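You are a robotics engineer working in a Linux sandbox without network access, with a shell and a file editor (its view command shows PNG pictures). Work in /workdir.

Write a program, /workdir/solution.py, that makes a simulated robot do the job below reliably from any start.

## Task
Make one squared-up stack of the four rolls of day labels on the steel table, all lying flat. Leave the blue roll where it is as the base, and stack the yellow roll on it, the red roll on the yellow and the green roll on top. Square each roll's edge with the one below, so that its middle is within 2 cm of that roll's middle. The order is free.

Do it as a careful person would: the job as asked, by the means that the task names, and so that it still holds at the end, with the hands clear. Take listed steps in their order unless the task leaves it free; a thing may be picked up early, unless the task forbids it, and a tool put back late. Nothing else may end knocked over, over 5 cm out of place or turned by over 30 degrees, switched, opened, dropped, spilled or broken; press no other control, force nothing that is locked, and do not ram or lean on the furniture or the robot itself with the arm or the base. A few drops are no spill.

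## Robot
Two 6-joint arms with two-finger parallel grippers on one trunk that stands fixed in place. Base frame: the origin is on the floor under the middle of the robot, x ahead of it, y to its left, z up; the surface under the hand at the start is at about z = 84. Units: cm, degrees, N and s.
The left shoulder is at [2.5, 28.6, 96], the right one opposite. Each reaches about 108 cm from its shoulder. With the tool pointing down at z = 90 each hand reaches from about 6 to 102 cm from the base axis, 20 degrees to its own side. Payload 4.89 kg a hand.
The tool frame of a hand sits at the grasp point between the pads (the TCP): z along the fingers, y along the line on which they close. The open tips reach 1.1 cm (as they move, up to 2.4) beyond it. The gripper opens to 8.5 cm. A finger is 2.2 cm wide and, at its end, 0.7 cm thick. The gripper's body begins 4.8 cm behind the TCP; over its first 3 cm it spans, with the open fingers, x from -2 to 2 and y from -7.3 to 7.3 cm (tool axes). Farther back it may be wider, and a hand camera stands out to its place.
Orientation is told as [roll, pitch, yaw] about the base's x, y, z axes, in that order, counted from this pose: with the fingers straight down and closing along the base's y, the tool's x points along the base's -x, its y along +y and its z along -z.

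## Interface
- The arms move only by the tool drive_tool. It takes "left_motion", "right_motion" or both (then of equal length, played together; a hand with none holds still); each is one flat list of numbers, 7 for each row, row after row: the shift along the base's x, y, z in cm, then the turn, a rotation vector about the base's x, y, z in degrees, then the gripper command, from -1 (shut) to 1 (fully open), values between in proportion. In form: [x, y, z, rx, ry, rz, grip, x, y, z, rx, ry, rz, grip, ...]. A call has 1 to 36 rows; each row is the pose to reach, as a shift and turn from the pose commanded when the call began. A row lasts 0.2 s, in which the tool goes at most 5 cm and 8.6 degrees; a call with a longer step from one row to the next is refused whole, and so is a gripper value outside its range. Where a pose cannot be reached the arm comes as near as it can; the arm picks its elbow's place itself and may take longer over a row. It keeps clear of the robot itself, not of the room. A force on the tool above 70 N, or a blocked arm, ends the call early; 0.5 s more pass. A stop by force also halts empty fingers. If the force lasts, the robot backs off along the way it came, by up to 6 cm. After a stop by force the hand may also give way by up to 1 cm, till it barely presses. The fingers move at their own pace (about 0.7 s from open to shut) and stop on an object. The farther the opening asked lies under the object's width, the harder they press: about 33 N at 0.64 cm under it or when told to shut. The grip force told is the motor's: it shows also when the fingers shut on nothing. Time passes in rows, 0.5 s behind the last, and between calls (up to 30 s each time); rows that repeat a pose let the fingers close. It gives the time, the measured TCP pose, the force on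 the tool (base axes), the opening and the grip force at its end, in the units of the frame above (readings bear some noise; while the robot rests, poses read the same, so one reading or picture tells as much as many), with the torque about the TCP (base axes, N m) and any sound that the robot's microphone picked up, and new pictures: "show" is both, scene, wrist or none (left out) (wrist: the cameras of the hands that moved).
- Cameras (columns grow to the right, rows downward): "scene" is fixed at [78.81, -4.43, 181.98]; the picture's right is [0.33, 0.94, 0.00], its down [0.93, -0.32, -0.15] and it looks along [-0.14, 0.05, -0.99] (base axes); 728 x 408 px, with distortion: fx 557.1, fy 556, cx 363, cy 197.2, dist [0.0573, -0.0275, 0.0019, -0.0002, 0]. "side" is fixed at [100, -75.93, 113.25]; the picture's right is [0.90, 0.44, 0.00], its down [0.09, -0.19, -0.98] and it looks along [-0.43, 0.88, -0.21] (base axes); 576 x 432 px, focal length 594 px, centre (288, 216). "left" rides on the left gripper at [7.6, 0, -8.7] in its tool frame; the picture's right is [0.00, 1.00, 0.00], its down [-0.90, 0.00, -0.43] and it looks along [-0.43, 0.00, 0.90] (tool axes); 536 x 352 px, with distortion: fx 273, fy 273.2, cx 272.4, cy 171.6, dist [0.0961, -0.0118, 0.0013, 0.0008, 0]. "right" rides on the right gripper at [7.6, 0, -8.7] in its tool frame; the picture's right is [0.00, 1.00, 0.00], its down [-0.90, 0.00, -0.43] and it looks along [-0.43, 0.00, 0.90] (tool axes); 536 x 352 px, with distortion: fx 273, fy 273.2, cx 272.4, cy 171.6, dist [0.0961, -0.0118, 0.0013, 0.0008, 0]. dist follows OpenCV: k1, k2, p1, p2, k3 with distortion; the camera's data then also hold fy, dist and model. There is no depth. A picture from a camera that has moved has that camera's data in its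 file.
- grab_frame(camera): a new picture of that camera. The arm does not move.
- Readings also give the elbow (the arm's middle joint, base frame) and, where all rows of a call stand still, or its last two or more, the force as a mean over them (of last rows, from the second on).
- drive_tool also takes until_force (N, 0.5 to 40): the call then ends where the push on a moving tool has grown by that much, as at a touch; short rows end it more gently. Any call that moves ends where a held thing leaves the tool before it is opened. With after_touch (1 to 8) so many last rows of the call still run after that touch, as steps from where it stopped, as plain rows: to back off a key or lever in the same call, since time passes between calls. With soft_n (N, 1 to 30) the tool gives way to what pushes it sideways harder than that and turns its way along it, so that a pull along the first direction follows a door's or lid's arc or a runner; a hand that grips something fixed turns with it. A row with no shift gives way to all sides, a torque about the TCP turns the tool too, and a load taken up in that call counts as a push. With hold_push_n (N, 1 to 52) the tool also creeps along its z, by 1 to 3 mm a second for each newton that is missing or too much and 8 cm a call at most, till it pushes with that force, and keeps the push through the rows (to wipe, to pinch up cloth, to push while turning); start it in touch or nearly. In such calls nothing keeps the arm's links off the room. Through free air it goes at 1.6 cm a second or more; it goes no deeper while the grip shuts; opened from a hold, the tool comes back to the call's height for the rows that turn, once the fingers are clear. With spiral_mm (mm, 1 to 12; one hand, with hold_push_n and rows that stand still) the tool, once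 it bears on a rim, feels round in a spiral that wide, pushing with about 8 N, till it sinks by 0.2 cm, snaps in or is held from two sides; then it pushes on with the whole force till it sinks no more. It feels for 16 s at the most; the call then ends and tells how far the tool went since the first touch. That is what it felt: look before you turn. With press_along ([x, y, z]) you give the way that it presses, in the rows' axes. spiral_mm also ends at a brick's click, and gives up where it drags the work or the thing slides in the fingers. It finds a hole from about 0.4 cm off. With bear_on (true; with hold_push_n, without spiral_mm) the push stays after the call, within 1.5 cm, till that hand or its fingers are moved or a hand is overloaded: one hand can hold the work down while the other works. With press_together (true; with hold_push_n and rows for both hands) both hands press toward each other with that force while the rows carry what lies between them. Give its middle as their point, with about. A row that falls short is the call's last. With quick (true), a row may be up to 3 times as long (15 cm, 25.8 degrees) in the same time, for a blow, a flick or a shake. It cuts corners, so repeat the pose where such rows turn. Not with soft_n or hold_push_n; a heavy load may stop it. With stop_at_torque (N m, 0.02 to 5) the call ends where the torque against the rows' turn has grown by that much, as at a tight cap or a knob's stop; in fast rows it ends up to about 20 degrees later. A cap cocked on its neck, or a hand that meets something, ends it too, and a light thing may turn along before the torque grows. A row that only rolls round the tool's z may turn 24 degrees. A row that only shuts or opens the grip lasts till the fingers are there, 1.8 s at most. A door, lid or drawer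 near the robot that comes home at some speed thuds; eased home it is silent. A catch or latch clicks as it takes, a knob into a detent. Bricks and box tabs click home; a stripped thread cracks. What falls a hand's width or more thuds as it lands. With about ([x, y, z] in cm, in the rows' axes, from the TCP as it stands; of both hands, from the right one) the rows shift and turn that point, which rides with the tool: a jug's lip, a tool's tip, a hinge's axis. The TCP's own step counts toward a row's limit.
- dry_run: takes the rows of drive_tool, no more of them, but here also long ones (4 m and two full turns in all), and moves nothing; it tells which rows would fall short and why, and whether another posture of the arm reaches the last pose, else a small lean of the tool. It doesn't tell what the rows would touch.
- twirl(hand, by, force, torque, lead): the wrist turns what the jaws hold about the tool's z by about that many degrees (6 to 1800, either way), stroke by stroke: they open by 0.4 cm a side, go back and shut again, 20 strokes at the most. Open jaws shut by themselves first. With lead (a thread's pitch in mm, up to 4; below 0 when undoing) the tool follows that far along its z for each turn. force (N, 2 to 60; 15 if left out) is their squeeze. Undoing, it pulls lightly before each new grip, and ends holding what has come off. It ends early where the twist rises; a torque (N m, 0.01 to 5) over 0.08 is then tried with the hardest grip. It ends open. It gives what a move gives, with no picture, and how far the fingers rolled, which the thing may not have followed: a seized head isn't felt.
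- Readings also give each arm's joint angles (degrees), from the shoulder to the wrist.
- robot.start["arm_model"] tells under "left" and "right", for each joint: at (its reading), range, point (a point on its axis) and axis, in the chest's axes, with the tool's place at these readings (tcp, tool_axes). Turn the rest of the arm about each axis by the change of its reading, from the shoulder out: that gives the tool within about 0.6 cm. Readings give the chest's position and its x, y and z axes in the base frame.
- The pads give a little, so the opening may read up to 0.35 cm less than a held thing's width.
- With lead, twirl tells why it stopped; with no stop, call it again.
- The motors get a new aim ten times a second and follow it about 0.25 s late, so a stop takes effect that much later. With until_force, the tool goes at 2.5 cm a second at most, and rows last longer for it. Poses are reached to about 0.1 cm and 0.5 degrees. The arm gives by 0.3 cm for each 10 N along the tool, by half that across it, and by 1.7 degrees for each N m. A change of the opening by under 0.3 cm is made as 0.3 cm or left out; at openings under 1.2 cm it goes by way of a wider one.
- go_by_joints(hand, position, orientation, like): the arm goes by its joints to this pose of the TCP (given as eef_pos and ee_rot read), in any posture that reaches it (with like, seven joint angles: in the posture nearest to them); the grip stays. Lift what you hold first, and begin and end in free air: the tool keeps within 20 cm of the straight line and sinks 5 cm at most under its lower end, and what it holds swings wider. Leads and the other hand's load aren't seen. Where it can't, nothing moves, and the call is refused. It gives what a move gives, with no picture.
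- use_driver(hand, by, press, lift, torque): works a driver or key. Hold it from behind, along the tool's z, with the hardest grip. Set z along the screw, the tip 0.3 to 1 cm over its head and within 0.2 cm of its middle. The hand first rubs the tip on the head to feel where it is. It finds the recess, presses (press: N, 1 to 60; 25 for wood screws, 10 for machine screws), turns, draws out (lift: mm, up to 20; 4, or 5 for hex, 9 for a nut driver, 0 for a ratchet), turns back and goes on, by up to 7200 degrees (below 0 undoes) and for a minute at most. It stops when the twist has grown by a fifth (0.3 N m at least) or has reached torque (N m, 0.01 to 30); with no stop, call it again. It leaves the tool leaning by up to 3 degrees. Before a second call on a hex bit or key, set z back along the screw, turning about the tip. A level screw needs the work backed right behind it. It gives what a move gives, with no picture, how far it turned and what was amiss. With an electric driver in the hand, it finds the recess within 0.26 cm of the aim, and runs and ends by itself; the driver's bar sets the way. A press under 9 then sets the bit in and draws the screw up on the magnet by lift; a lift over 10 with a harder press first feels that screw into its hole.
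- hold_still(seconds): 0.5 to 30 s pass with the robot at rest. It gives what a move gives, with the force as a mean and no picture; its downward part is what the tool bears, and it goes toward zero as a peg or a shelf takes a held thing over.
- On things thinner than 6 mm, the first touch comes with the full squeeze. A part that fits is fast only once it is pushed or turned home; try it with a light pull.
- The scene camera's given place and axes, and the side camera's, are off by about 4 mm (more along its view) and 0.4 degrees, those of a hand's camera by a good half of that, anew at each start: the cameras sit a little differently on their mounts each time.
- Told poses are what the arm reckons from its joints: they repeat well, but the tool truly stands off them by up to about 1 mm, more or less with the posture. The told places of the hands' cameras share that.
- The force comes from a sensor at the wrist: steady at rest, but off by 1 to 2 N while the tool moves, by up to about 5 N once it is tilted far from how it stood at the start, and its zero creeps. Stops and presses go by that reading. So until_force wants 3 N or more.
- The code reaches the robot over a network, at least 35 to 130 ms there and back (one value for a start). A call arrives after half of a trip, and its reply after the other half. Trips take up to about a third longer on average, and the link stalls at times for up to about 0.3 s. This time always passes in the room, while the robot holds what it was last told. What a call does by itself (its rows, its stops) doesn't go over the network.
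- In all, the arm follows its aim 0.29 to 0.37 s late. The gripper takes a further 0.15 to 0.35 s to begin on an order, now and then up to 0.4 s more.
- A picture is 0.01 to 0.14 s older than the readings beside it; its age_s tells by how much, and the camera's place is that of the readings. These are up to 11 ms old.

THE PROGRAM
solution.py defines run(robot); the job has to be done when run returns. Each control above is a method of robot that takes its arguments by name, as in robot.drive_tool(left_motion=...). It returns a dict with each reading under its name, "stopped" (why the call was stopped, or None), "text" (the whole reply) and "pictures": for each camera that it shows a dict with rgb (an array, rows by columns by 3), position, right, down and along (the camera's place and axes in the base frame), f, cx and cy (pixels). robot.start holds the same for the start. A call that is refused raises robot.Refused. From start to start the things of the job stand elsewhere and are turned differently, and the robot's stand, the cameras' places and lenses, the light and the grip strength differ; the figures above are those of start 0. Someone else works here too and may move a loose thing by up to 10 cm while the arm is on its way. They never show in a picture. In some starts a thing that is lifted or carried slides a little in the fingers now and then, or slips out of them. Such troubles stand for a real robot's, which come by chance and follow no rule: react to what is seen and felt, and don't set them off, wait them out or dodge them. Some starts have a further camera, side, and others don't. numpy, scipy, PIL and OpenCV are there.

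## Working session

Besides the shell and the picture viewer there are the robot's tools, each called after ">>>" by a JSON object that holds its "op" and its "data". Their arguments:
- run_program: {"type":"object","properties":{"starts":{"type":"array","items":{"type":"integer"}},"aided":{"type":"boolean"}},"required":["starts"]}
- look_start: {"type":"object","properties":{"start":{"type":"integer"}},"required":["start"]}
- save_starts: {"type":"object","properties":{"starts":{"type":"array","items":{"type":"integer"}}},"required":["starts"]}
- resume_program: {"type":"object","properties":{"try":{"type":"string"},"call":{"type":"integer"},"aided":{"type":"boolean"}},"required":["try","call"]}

Start 0 reads:
time_s: 0.0
left_eef_pos: [53.83, 15.72, 109.41]
left_ee_rot: [0.0, 0.0, 0.1]
left_ft_force: [0.0, 0.0, 0.0]
left_ft_torque: [0.0, 0.0, 0.0]
left_gripper_width: 8.52
left_grip_force: 0.1
left_joint angles: [14.5, 5.4, 0.0, 91.5, 96.9, 90.0, 14.6]
left_elbow: [9.7, 40.3, 138.28]
right_eef_pos: [55.15, -33.12, 105.72]
right_ee_rot: [0.0, 0.0, -0.1]
right_ft_force: [0.0, 0.0, 0.0]
right_ft_torque: [0.0, 0.0, 0.0]
right_gripper_width: 8.52
right_grip_force: 0.0
right_joint angles: [-5.3, -0.2, 0.0, 102.8, 102.6, 90.0, -5.2]
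right_elbow: [5.89, -41.31, 138.51]
chest position: [0.0, -0.01, 95.99]
chest axes: [[1.0, -0.0002, 0.0], [0.0002, 1.0, 0.0], [0.0, 0.0, 1.0]]
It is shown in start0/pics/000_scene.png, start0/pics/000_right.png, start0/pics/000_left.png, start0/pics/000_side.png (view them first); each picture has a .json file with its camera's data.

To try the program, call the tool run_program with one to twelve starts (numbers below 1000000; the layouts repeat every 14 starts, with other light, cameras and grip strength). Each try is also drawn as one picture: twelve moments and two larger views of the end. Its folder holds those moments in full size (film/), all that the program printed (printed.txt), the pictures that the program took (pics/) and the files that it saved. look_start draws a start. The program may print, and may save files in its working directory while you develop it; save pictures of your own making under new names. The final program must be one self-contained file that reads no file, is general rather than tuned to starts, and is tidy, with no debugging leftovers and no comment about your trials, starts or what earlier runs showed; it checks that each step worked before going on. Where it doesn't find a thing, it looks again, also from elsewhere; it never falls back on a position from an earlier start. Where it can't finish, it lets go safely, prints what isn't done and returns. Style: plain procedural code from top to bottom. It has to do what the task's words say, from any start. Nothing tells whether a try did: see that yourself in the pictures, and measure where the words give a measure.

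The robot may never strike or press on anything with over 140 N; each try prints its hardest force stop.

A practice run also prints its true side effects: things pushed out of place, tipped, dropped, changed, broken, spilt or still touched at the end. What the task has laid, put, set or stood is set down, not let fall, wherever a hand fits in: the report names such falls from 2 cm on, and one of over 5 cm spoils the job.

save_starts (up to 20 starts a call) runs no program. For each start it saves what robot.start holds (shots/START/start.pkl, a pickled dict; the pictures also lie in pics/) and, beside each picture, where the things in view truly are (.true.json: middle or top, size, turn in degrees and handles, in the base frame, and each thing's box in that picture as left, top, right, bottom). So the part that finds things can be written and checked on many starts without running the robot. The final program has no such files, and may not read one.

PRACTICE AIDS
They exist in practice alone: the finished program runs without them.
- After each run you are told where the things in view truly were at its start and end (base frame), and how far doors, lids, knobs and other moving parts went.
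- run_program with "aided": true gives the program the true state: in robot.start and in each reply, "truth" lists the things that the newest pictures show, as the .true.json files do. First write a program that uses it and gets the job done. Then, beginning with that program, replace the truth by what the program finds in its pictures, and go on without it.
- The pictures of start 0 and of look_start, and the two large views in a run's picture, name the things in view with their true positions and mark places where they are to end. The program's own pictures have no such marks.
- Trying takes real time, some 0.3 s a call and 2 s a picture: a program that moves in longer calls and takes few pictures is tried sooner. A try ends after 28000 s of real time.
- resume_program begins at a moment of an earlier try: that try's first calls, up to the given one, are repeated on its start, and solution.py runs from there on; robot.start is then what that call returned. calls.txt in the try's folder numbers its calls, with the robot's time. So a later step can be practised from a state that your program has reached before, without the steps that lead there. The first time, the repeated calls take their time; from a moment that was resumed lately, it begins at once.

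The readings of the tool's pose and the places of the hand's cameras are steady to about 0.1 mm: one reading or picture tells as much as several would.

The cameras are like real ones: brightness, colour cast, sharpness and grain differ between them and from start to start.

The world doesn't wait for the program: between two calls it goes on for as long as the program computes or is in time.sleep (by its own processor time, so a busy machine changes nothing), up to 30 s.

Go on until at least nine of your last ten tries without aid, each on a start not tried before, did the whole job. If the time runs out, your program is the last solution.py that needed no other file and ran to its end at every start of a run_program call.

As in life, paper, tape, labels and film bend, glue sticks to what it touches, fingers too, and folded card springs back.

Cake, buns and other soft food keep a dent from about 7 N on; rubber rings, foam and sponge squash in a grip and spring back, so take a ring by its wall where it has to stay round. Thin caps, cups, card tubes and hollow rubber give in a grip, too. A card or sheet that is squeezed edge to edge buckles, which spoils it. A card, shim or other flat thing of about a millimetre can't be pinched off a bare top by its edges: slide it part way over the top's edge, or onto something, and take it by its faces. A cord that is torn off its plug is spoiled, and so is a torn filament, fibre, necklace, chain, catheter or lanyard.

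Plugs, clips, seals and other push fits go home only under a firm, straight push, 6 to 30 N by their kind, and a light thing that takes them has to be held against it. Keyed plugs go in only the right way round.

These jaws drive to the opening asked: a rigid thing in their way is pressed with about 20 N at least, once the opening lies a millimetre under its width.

```bash
cd /workdir; ls -laR . | head -50; for f in start0/pics/*.json; do echo $f; cat $f; echo; done; nproc; python3 -V
```

```text
.:
total 16
drwxr-xr-x  4 agent agent 4096 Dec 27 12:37 .
drwxr-xr-x 22 root  root  4096 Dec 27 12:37 ..
drwxr-xr-x  2 agent agent 4096 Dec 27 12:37 pics
drwxr-xr-x  3 agent agent 4096 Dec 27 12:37 start0

./pics:
total 8
drwxr-xr-x 2 agent agent 4096 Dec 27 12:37 .
drwxr-xr-x 4 agent agent 4096 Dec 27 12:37 ..

./start0:
total 12
drwxr-xr-x 3 agent agent 4096 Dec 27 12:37 .
drwxr-xr-x 4 agent agent 4096 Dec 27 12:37 ..
drwxr-xr-x 2 agent agent 4096 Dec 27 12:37 pics

./start0/pics:
total 1240
drwxr-xr-x 2 agent agent   4096 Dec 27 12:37 .
drwxr-xr-x 3 agent agent   4096 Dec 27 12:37 ..
-rw-r--r-- 1 agent agent    270 Jan  1  1970 000_left.json
-rw-r--r-- 1 agent agent 216149 Jan  1  1970 000_left.png
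-rw-r--r-- 1 agent agent    269 Jan  1  1970 000_right.json
-rw-r--r-- 1 agent agent 248785 Jan  1  1970 000_right.png
-rw-r--r-- 1 agent agent    273 Jan  1  1970 000_scene.json
-rw-r--r-- 1 agent agent 391423 Jan  1  1970 000_scene.png
-rw-r--r-- 1 agent agent    196 Jan  1  1970 000_side.json
-rw-r--r-- 1 agent agent 384070 Jan  1  1970 000_side.png
start0/pics/000_left.json
{"position": [46.36, 15.76, 118.07], "right": [-0.0029, 1.0, -0.0005], "down": [0.902, 0.0029, 0.4318], "along": [0.4318, 0.0008, -0.902], "f": 273.0, "cx": 272.4, "cy": 171.6, "fy": 273.2, "dist": [0.0961, -0.0118, 0.0013, 0.0008, 0], "model": "radial", "age_s": 0.095}
start0/pics/000_right.json
{"position": [47.65, -33.1, 114.42], "right": [-0.0007, 1.0, 0.0005], "down": [0.902, 0.0004, 0.4317], "along": [0.4317, 0.0007, -0.902], "f": 273.0, "cx": 272.4, "cy": 171.6, "fy": 273.2, "dist": [0.0961, -0.0118, 0.0013, 0.0008, 0], "model": "radial", "age_s": 0.095}
start0/pics/000_scene.json
{"position": [78.81, -4.43, 181.98], "right": [0.3277, 0.9448, 0.0], "down": [0.9344, -0.3241, -0.1476], "along": [-0.1394, 0.0484, -0.989], "f": 557.1, "cx": 363.0, "cy": 197.2, "fy": 556.0, "dist": [0.0573, -0.0275, 0.0019, -0.0002, 0], "model": "radial", "age_s": 0.099}
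start0/pics/000_side.json
{"position": [100.0, -75.93, 113.25], "right": [0.8981, 0.4398, 0.0], "down": [0.0908, -0.1853, -0.9785], "along": [-0.4304, 0.8788, -0.2063], "f": 593.5, "cx": 288.0, "cy": 216.0, "age_s": 0.092}
2
Python 3.13.15
```

View /workdir/start0/pics/000_scene.png

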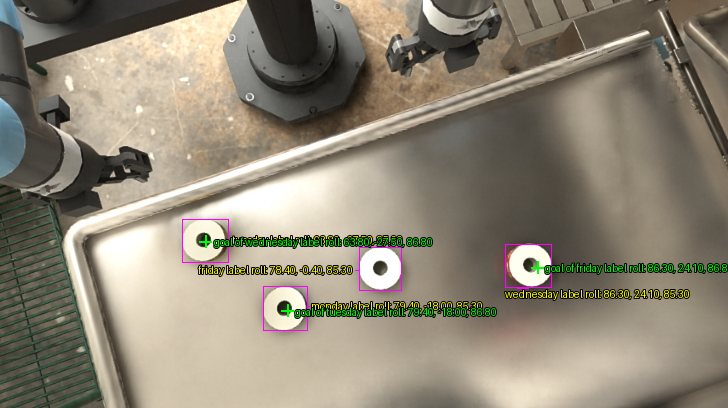

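View /workdir/start0/pics/000_right.png

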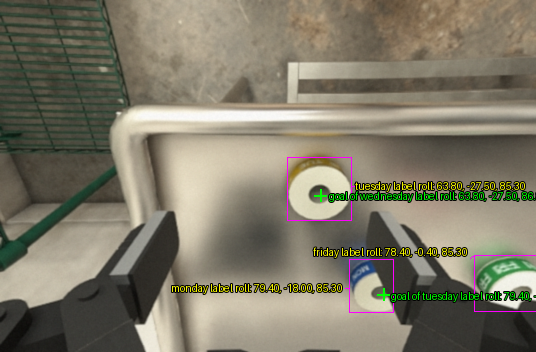

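View /workdir/start0/pics/000_left.png

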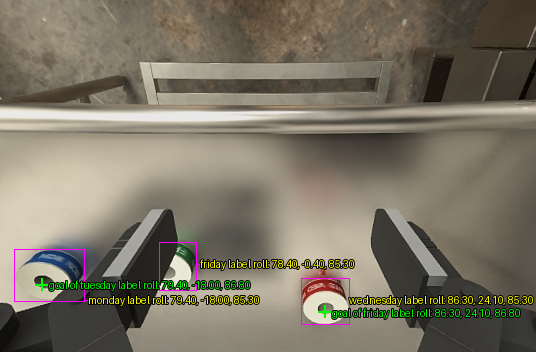

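View /workdir/start0/pics/000_side.png

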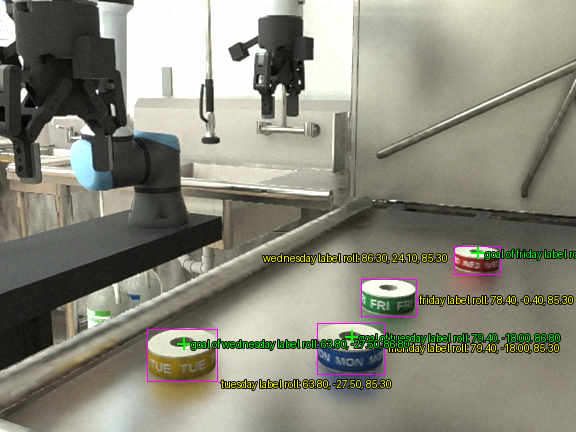

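>>> {"op": "save_starts", "data": {"starts": [0,1,2,3,4,5,6,7,8,9,10,11,12,13,14,15,16,17,18,19]}}

```text
shots/0: start.pkl, pics/000_scene.true.json, pics/000_right.true.json, pics/000_left.true.json, pics/000_side.true.json
shots/1: start.pkl, pics/000_scene.true.json, pics/000_right.true.json, pics/000_left.true.json, pics/000_side.true.json
shots/2: start.pkl, pics/000_scene.true.json, pics/000_right.true.json, pics/000_left.true.json, pics/000_side.true.json
shots/3: start.pkl, pics/000_scene.true.json, pics/000_right.true.json, pics/000_left.true.json, pics/000_side.true.json
shots/4: start.pkl, pics/000_scene.true.json, pics/000_right.true.json, pics/000_left.true.json, pics/000_side.true.json
shots/5: start.pkl, pics/000_scene.true.json, pics/000_right.true.json, pics/000_left.true.json, pics/000_side.true.json
shots/6: start.pkl, pics/000_scene.true.json, pics/000_right.true.json, pics/000_left.true.json, pics/000_side.true.json
shots/7: start.pkl, pics/000_scene.true.json, pics/000_right.true.json, pics/000_left.true.json, pics/000_side.true.json
shots/8: start.pkl, pics/000_scene.true.json, pics/000_right.true.json, pics/000_left.true.json, pics/000_side.true.json
shots/9: start.pkl, pics/000_scene.true.json, pics/000_right.true.json, pics/000_left.true.json, pics/000_side.true.json
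shots/10: start.pkl, pics/000_scene.true.json, pics/000_right.true.json, pics/000_left.true.json, pics/000_side.true.json
shots/11: start.pkl, pics/000_scene.true.json, pics/000_right.true.json, pics/000_left.true.json, pics/000_side.true.json
shots/12: start.pkl, pics/000_scene.true.json, pics/000_right.true.json, pics/000_left.true.json, pics/000_side.true.json
shots/13: start.pkl, pics/000_scene.true.json, pics/000_right.true.json, pics/000_left.true.json, pics/000_side.true.json
shots/14: start.pkl, pics/000_scene.true.json, pics/000_right.true.json, pics/000_left.true.json, pics/000_side.true.json
shots/15: start.pkl, pics/000_scene.true.json, pics/000_right.true.json, pics/000_left.true.json, pics/000_side.true.json
shots/16: start.pkl, pics/000_scene.true.json, pics/000_right.true.json, pics/000_left.true.json, pics/000_side.true.json
shots/17: start.pkl, pics/000_scene.true.json, pics/000_right.true.json, pics/000_left.true.json, pics/000_side.true.json
shots/18: start.pkl, pics/000_scene.true.json, pics/000_right.true.json, pics/000_left.true.json, pics/000_side.true.json
shots/19: start.pkl, pics/000_scene.true.json, pics/000_right.true.json, pics/000_left.true.json, pics/000_side.true.json
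```

```bash
cd /workdir; ls shots/0 shots/0/pics; cat shots/0/pics/000_scene.true.json; echo; python3 -c "
import pickle
s=pickle.load(open('shots/0/start.pkl','rb'))
for k,v in s.items():
    if k=='pictures':
        for c,p in v.items(): print(c,{a:(b if a!='rgb' else b.shape) for a,b in p.items()})
    else: print(k,repr(v))
"
```

```text
shots/0:
pics
start.pkl

shots/0/pics:
000_left.json
000_left.png
000_left.true.json
000_right.json
000_right.png
000_right.true.json
000_scene.json
000_scene.png
000_scene.true.json
000_side.json
000_side.png
000_side.true.json
{"time_s": 0.0, "things": [{"name": "tuesday label roll", "centre": [63.8, -27.5, 85.3], "size": [7.2, 7.2, 2.7], "yaw": 143.0, "tilt": 0, "foot_top_z": [84.0, 86.7], "box": [182, 219, 228, 262]}, {"name": "monday label roll", "centre": [79.4, -18.0, 85.3], "size": [7.2, 7.2, 2.7], "yaw": 107.0, "tilt": 0, "foot_top_z": [84.0, 86.7], "box": [263, 286, 307, 330]}, {"name": "wednesday label roll", "centre": [86.3, 24.1, 85.3], "size": [7.2, 7.2, 2.7], "yaw": -33.0, "tilt": 0, "foot_top_z": [84.0, 86.7], "box": [505, 244, 551, 287]}, {"name": "friday label roll", "centre": [78.4, -0.4, 85.3], "size": [7.2, 7.2, 2.7], "yaw": 28.0, "tilt": 0, "foot_top_z": [84.0, 86.7], "box": [359, 247, 401, 290]}]}
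stopped None
text 'time_s: 0.0\nleft_eef_pos: [53.83, 15.72, 109.41]\nleft_ee_rot: [0.0, 0.0, 0.1]\nleft_ft_force: [0.0, 0.0, 0.0]\nleft_ft_torque: [0.0, 0.0, 0.0]\nleft_gripper_width: 8.52\nleft_grip_force: 0.1\nleft_joint angles: [14.5, 5.4, 0.0, 91.5, 96.9, 90.0, 14.6]\nleft_elbow: [9.7, 40.3, 138.28]\nright_eef_pos: [55.15, -33.12, 105.72]\nright_ee_rot: [0.0, 0.0, -0.1]\nright_ft_force: [0.0, 0.0, 0.0]\nright_ft_torque: [0.0, 0.0, 0.0]\nright_gripper_width: 8.52\nright_grip_force: 0.0\nright_joint angles: [-5.3, -0.2, 0.0, 102.8, 102.6, 90.0, -5.2]\nright_elbow: [5.89, -41.31, 138.51]\nchest position: [0.0, -0.01, 95.99]\nchest axes: [[1.0, -0.0002, 0.0], [0.0002, 1.0, 0.0], [0.0, 0.0, 1.0]]'
time_s 0.0
left_eef_pos [53.83, 15.72, 109.41]
left_ee_rot [0.0, 0.0, 0.1]
left_ft_force [0.0, 0.0, 0.0]
left_ft_torque [0.0, 0.0, 0.0]
left_gripper_width 8.52
left_grip_force 0.1
left_joint angles [14.5, 5.4, 0.0, 91.5, 96.9, 90.0, 14.6]
left_elbow [9.7, 40.3, 138.28]
right_eef_pos [55.15, -33.12, 105.72]
right_ee_rot [0.0, 0.0, -0.1]
right_ft_force [0.0, 0.0, 0.0]
right_ft_torque [0.0, 0.0, 0.0]
right_gripper_width 8.52
right_grip_force 0.0
right_joint angles [-5.3, -0.2, 0.0, 102.8, 102.6, 90.0, -5.2]
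right_elbow [5.89, -41.31, 138.51]
chest position [0.0, -0.01, 95.99]
chest axes [[1.0, -0.0002, 0.0], [0.0002, 1.0, 0.0], [0.0, 0.0, 1.0]]
scene {'position': array([ 78.81,  -4.43, 181.98]), 'right': array([0.3277, 0.9448, 0.    ]), 'down': array([ 0.9344, -0.3241, -0.1476]), 'along': array([-0.1394,  0.0484, -0.989 ]), 'f': 557.1, 'cx': 363.0, 'cy': 197.2, 'fy': 556.0, 'dist': array([ 0.0573, -0.0275,  0.0019, -0.0002,  0.    ]), 'model': 'radial', 'age_s': 0.099, 'rgb': (408, 728, 3)}
right {'position': array([ 47.65, -33.1 , 114.42]), 'right': array([-7.e-04,  1.e+00,  5.e-04]), 'down': array([9.020e-01, 4.000e-04, 4.317e-01]), 'along': array([ 4.317e-01,  7.000e-04, -9.020e-01]), 'f': 273.0, 'cx': 272.4, 'cy': 171.6, 'fy': 273.2, 'dist': array([ 0.0961, -0.0118,  0.0013,  0.0008,  0.    ]), 'model': 'radial', 'age_s': 0.095, 'rgb': (352, 536, 3)}
left {'position': array([ 46.36,  15.76, 118.07]), 'right': array([-2.9e-03,  1.0e+00, -5.0e-04]), 'down': array([0.902 , 0.0029, 0.4318]), 'along': array([ 4.318e-01,  8.000e-04, -9.020e-01]), 'f': 273.0, 'cx': 272.4, 'cy': 171.6, 'fy': 273.2, 'dist': array([ 0.0961, -0.0118,  0.0013,  0.0008,  0.    ]), 'model': 'radial', 'age_s': 0.095, 'rgb': (352, 536, 3)}
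side {'position': array([100.  , -75.93, 113.25]), 'right': array([0.8981, 0.4398, 0.    ]), 'down': array([ 0.0908, -0.1853, -0.9785]), 'along': array([-0.4304,  0.8788, -0.2063]), 'f': 593.5, 'cx': 288.0, 'cy': 216.0, 'age_s': 0.092, 'rgb': (432, 576, 3)}
arm_model {'left': {'at': [14.53, 5.38, 0.0, 91.51, 96.92, 89.96, 14.61], 'range': [[-170.0, 170.0], [-95.0, 112.0], [0.0, 0.0], [2.0, 164.0], [-66.0, 273.0], [-170.0, 170.0], [-175.0, 175.0]], 'point': [[6.0, 42.0, 0.0], [2.54, 28.64, 0.0], [2.54, 28.64, 0.0], [9.68, 40.32, 42.31], [47.35, 30.56, 37.61], [44.17, 18.26, 37.61], [53.85, 15.75, 27.61]], 'axis': [[0.0, 0.0, -1.0], [0.2509, 0.968, 0.0], [0.0, 0.0, 0.0], [0.2509, 0.968, 0.0], [-0.2509, -0.968, 0.0], [0.968, -0.2509, 0.0004], [-0.0002, 0.0008, 1.0]], 'slides': [False, False, False, False, False, False, False], 'tcp': [53.85, 15.74, 13.41], 'tool_axes': [[-1.0, -0.0013, -0.0002], [-0.0013, 1.0, -0.0008], [0.0002, -0.0008, -1.0]]}, 'right': {'at': [-5.29, -0.16, 0.0, 102.81, 102.64, 90.0, -5.25], 'range': [[-170.0, 170.0], [-95.0, 112.0], [0.0, 0.0], [2.0, 164.0], [-66.0, 273.0], [-170.0, 170.0], [-175.0, 175.0]], 'point': [[6.0, -42.0, 0.0], [7.27, -28.26, 0.0], [7.27, -28.26, 0.0], [5.95, -41.29, 42.5], [44.03, -44.82, 33.92], [45.2, -32.18, 33.92], [55.16, -33.1, 23.91]], 'axis': [[0.0, 0.0, 1.0], [0.0923, 0.9957, 0.0], [0.0, 0.0, 0.0], [0.0923, 0.9957, 0.0], [-0.0923, -0.9957, 0.0], [-0.9957, 0.0923, 0.0002], [-0.0002, 0.0, -1.0]], 'slides': [False, False, False, False, False, False, False], 'tcp': [55.16, -33.1, 9.71], 'tool_axes': [[-1.0, 0.0009, 0.0002], [0.0009, 1.0, 0.0], [-0.0002, 0.0, -1.0]]}}
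```

```bash
cd /workdir; cat > tools_list.py <<'E'
import pickle,json,glob,sys
import numpy as np, cv2
def truth(s):
    d={}
    for f in glob.glob(f'shots/{s}/pics/*.true.json'):
        for t in json.load(open(f))['things']: d[t['name']]=t
    return d
if __name__=='__main__':
  for s in map(int,sys.argv[1:]):
    st=pickle.load(open(f'shots/{s}/start.pkl','rb'))
    print(s,list(st['pictures']),st['left_eef_pos'],st['left_ee_rot'],st['right_eef_pos'],st['right_ee_rot'],st['chest position'], st['pictures']['scene']['position'], st['pictures']['scene']['rgb'].shape, st['pictures']['left']['rgb'].shape, st['pictures']['left']['f'])
    for n,t in sorted(truth(s).items()): print('    ',n,t['centre'],t['size'],t['tilt'],t['foot_top_z'])
E
python3 tools_list.py $(seq 0 19)
python3 - <<'E'
import pickle,numpy as np,cv2
for k,rg in enumerate([range(0,6),range(6,12),range(12,18)]):
    ims=[]
    for s in rg:
        st=pickle.load(open(f'/workdir/shots/{s}/start.pkl','rb'))
        im=cv2.resize(st['pictures']['scene']['rgb'],(728,408))
        cv2.putText(im,str(s),(10,30),0,1,(255,0,0),2)
        ims.append(im)
    m=np.vstack([np.hstack(ims[i:i+2]) for i in range(0,6,2)])
    cv2.imwrite(f'/workdir/pics/m{k}.png',m[...,::-1])
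E
```

```text
0 ['scene', 'right', 'left', 'side'] [53.83, 15.72, 109.41] [0.0, 0.0, 0.1] [55.15, -33.12, 105.72] [0.0, 0.0, -0.1] [0.0, -0.01, 95.99] [ 78.81  -4.43 181.98] (408, 728, 3) (352, 536, 3) 273.0
     friday label roll [78.4, -0.4, 85.3] [7.2, 7.2, 2.7] 0 [84.0, 86.7]
     monday label roll [79.4, -18.0, 85.3] [7.2, 7.2, 2.7] 0 [84.0, 86.7]
     tuesday label roll [63.8, -27.5, 85.3] [7.2, 7.2, 2.7] 0 [84.0, 86.7]
     wednesday label roll [86.3, 24.1, 85.3] [7.2, 7.2, 2.7] 0 [84.0, 86.7]
1 ['scene', 'right', 'left', 'side'] [38.22, -6.77, 114.38] [0.0, 0.0, 0.0] [31.35, -78.59, 105.57] [0.1, 0.1, 0.0] [0.01, 0.01, 95.99] [ 70.54 -25.93 182.4 ] (408, 728, 3) (352, 536, 3) 273.0
     friday label roll [58.2, -73.5, 85.3] [7.2, 7.2, 2.7] 0 [84.0, 86.7]
     monday label roll [39.0, -47.0, 85.3] [7.2, 7.2, 2.7] 0 [84.0, 86.7]
     tuesday label roll [25.1, -70.6, 85.3] [7.2, 7.2, 2.7] 0 [84.0, 86.7]
     wednesday label roll [65.6, -27.3, 85.3] [7.2, 7.2, 2.7] 0 [84.0, 86.7]
2 ['scene', 'right', 'left', 'side'] [54.56, 12.76, 107.62] [0.0, 0.0, -0.1] [66.63, -45.18, 108.68] [0.0, -0.1, -0.1] [0.02, -0.01, 95.99] [106.99 -21.59 182.57] (408, 728, 3) (352, 536, 3) 273.0
     friday label roll [90.3, -36.6, 85.3] [7.2, 7.2, 2.7] 0 [84.0, 86.7]
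     monday label roll [97.9, -12.1, 85.3] [7.2, 7.2, 2.7] 0 [84.0, 86.7]
     tuesday label roll [76.5, -32.1, 85.3] [7.2, 7.2, 2.7] 0 [84.0, 86.7]
     wednesday label roll [70.9, 12.6, 85.3] [7.2, 7.2, 2.7] 0 [84.0, 86.7]
3 ['scene', 'right', 'left', 'side'] [63.25, 23.77, 110.23] [0.0, -0.1, -0.2] [68.56, -29.77, 105.57] [0.0, 0.0, 0.0] [-0.01, -0.01, 95.99] [ 95.01  -8.9  184.76] (408, 728, 3) (352, 536, 3) 273.0
     friday label roll [101.0, -13.1, 85.3] [7.2, 7.2, 2.7] 0 [84.0, 86.7]
     monday label roll [100.1, 11.5, 85.3] [7.2, 7.2, 2.7] 0 [84.0, 86.7]
     tuesday label roll [92.5, -38.0, 85.3] [7.2, 7.2, 2.7] 0 [84.0, 86.7]
     wednesday label roll [85.0, 12.9, 85.3] [7.2, 7.2, 2.7] 0 [84.0, 86.7]
4 ['scene', 'right', 'left', 'side'] [47.92, 43.9, 113.24] [0.0, 0.0, 0.1] [46.75, -8.05, 114.88] [0.0, -0.1, 0.0] [0.02, 0.0, 96.0] [ 87.58 -11.09 176.95] (408, 728, 3) (352, 536, 3) 273.0Traceback (most recent call last):
  File "/workdir/tools_list.py", line 12, in <module>
    for n,t in sorted(truth(s).items()): print('    ',n,t['centre'],t['size'],t['tilt'],t['foot_top_z'])
                                                                    ~^^^^^^^^
KeyError: 'size'
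```

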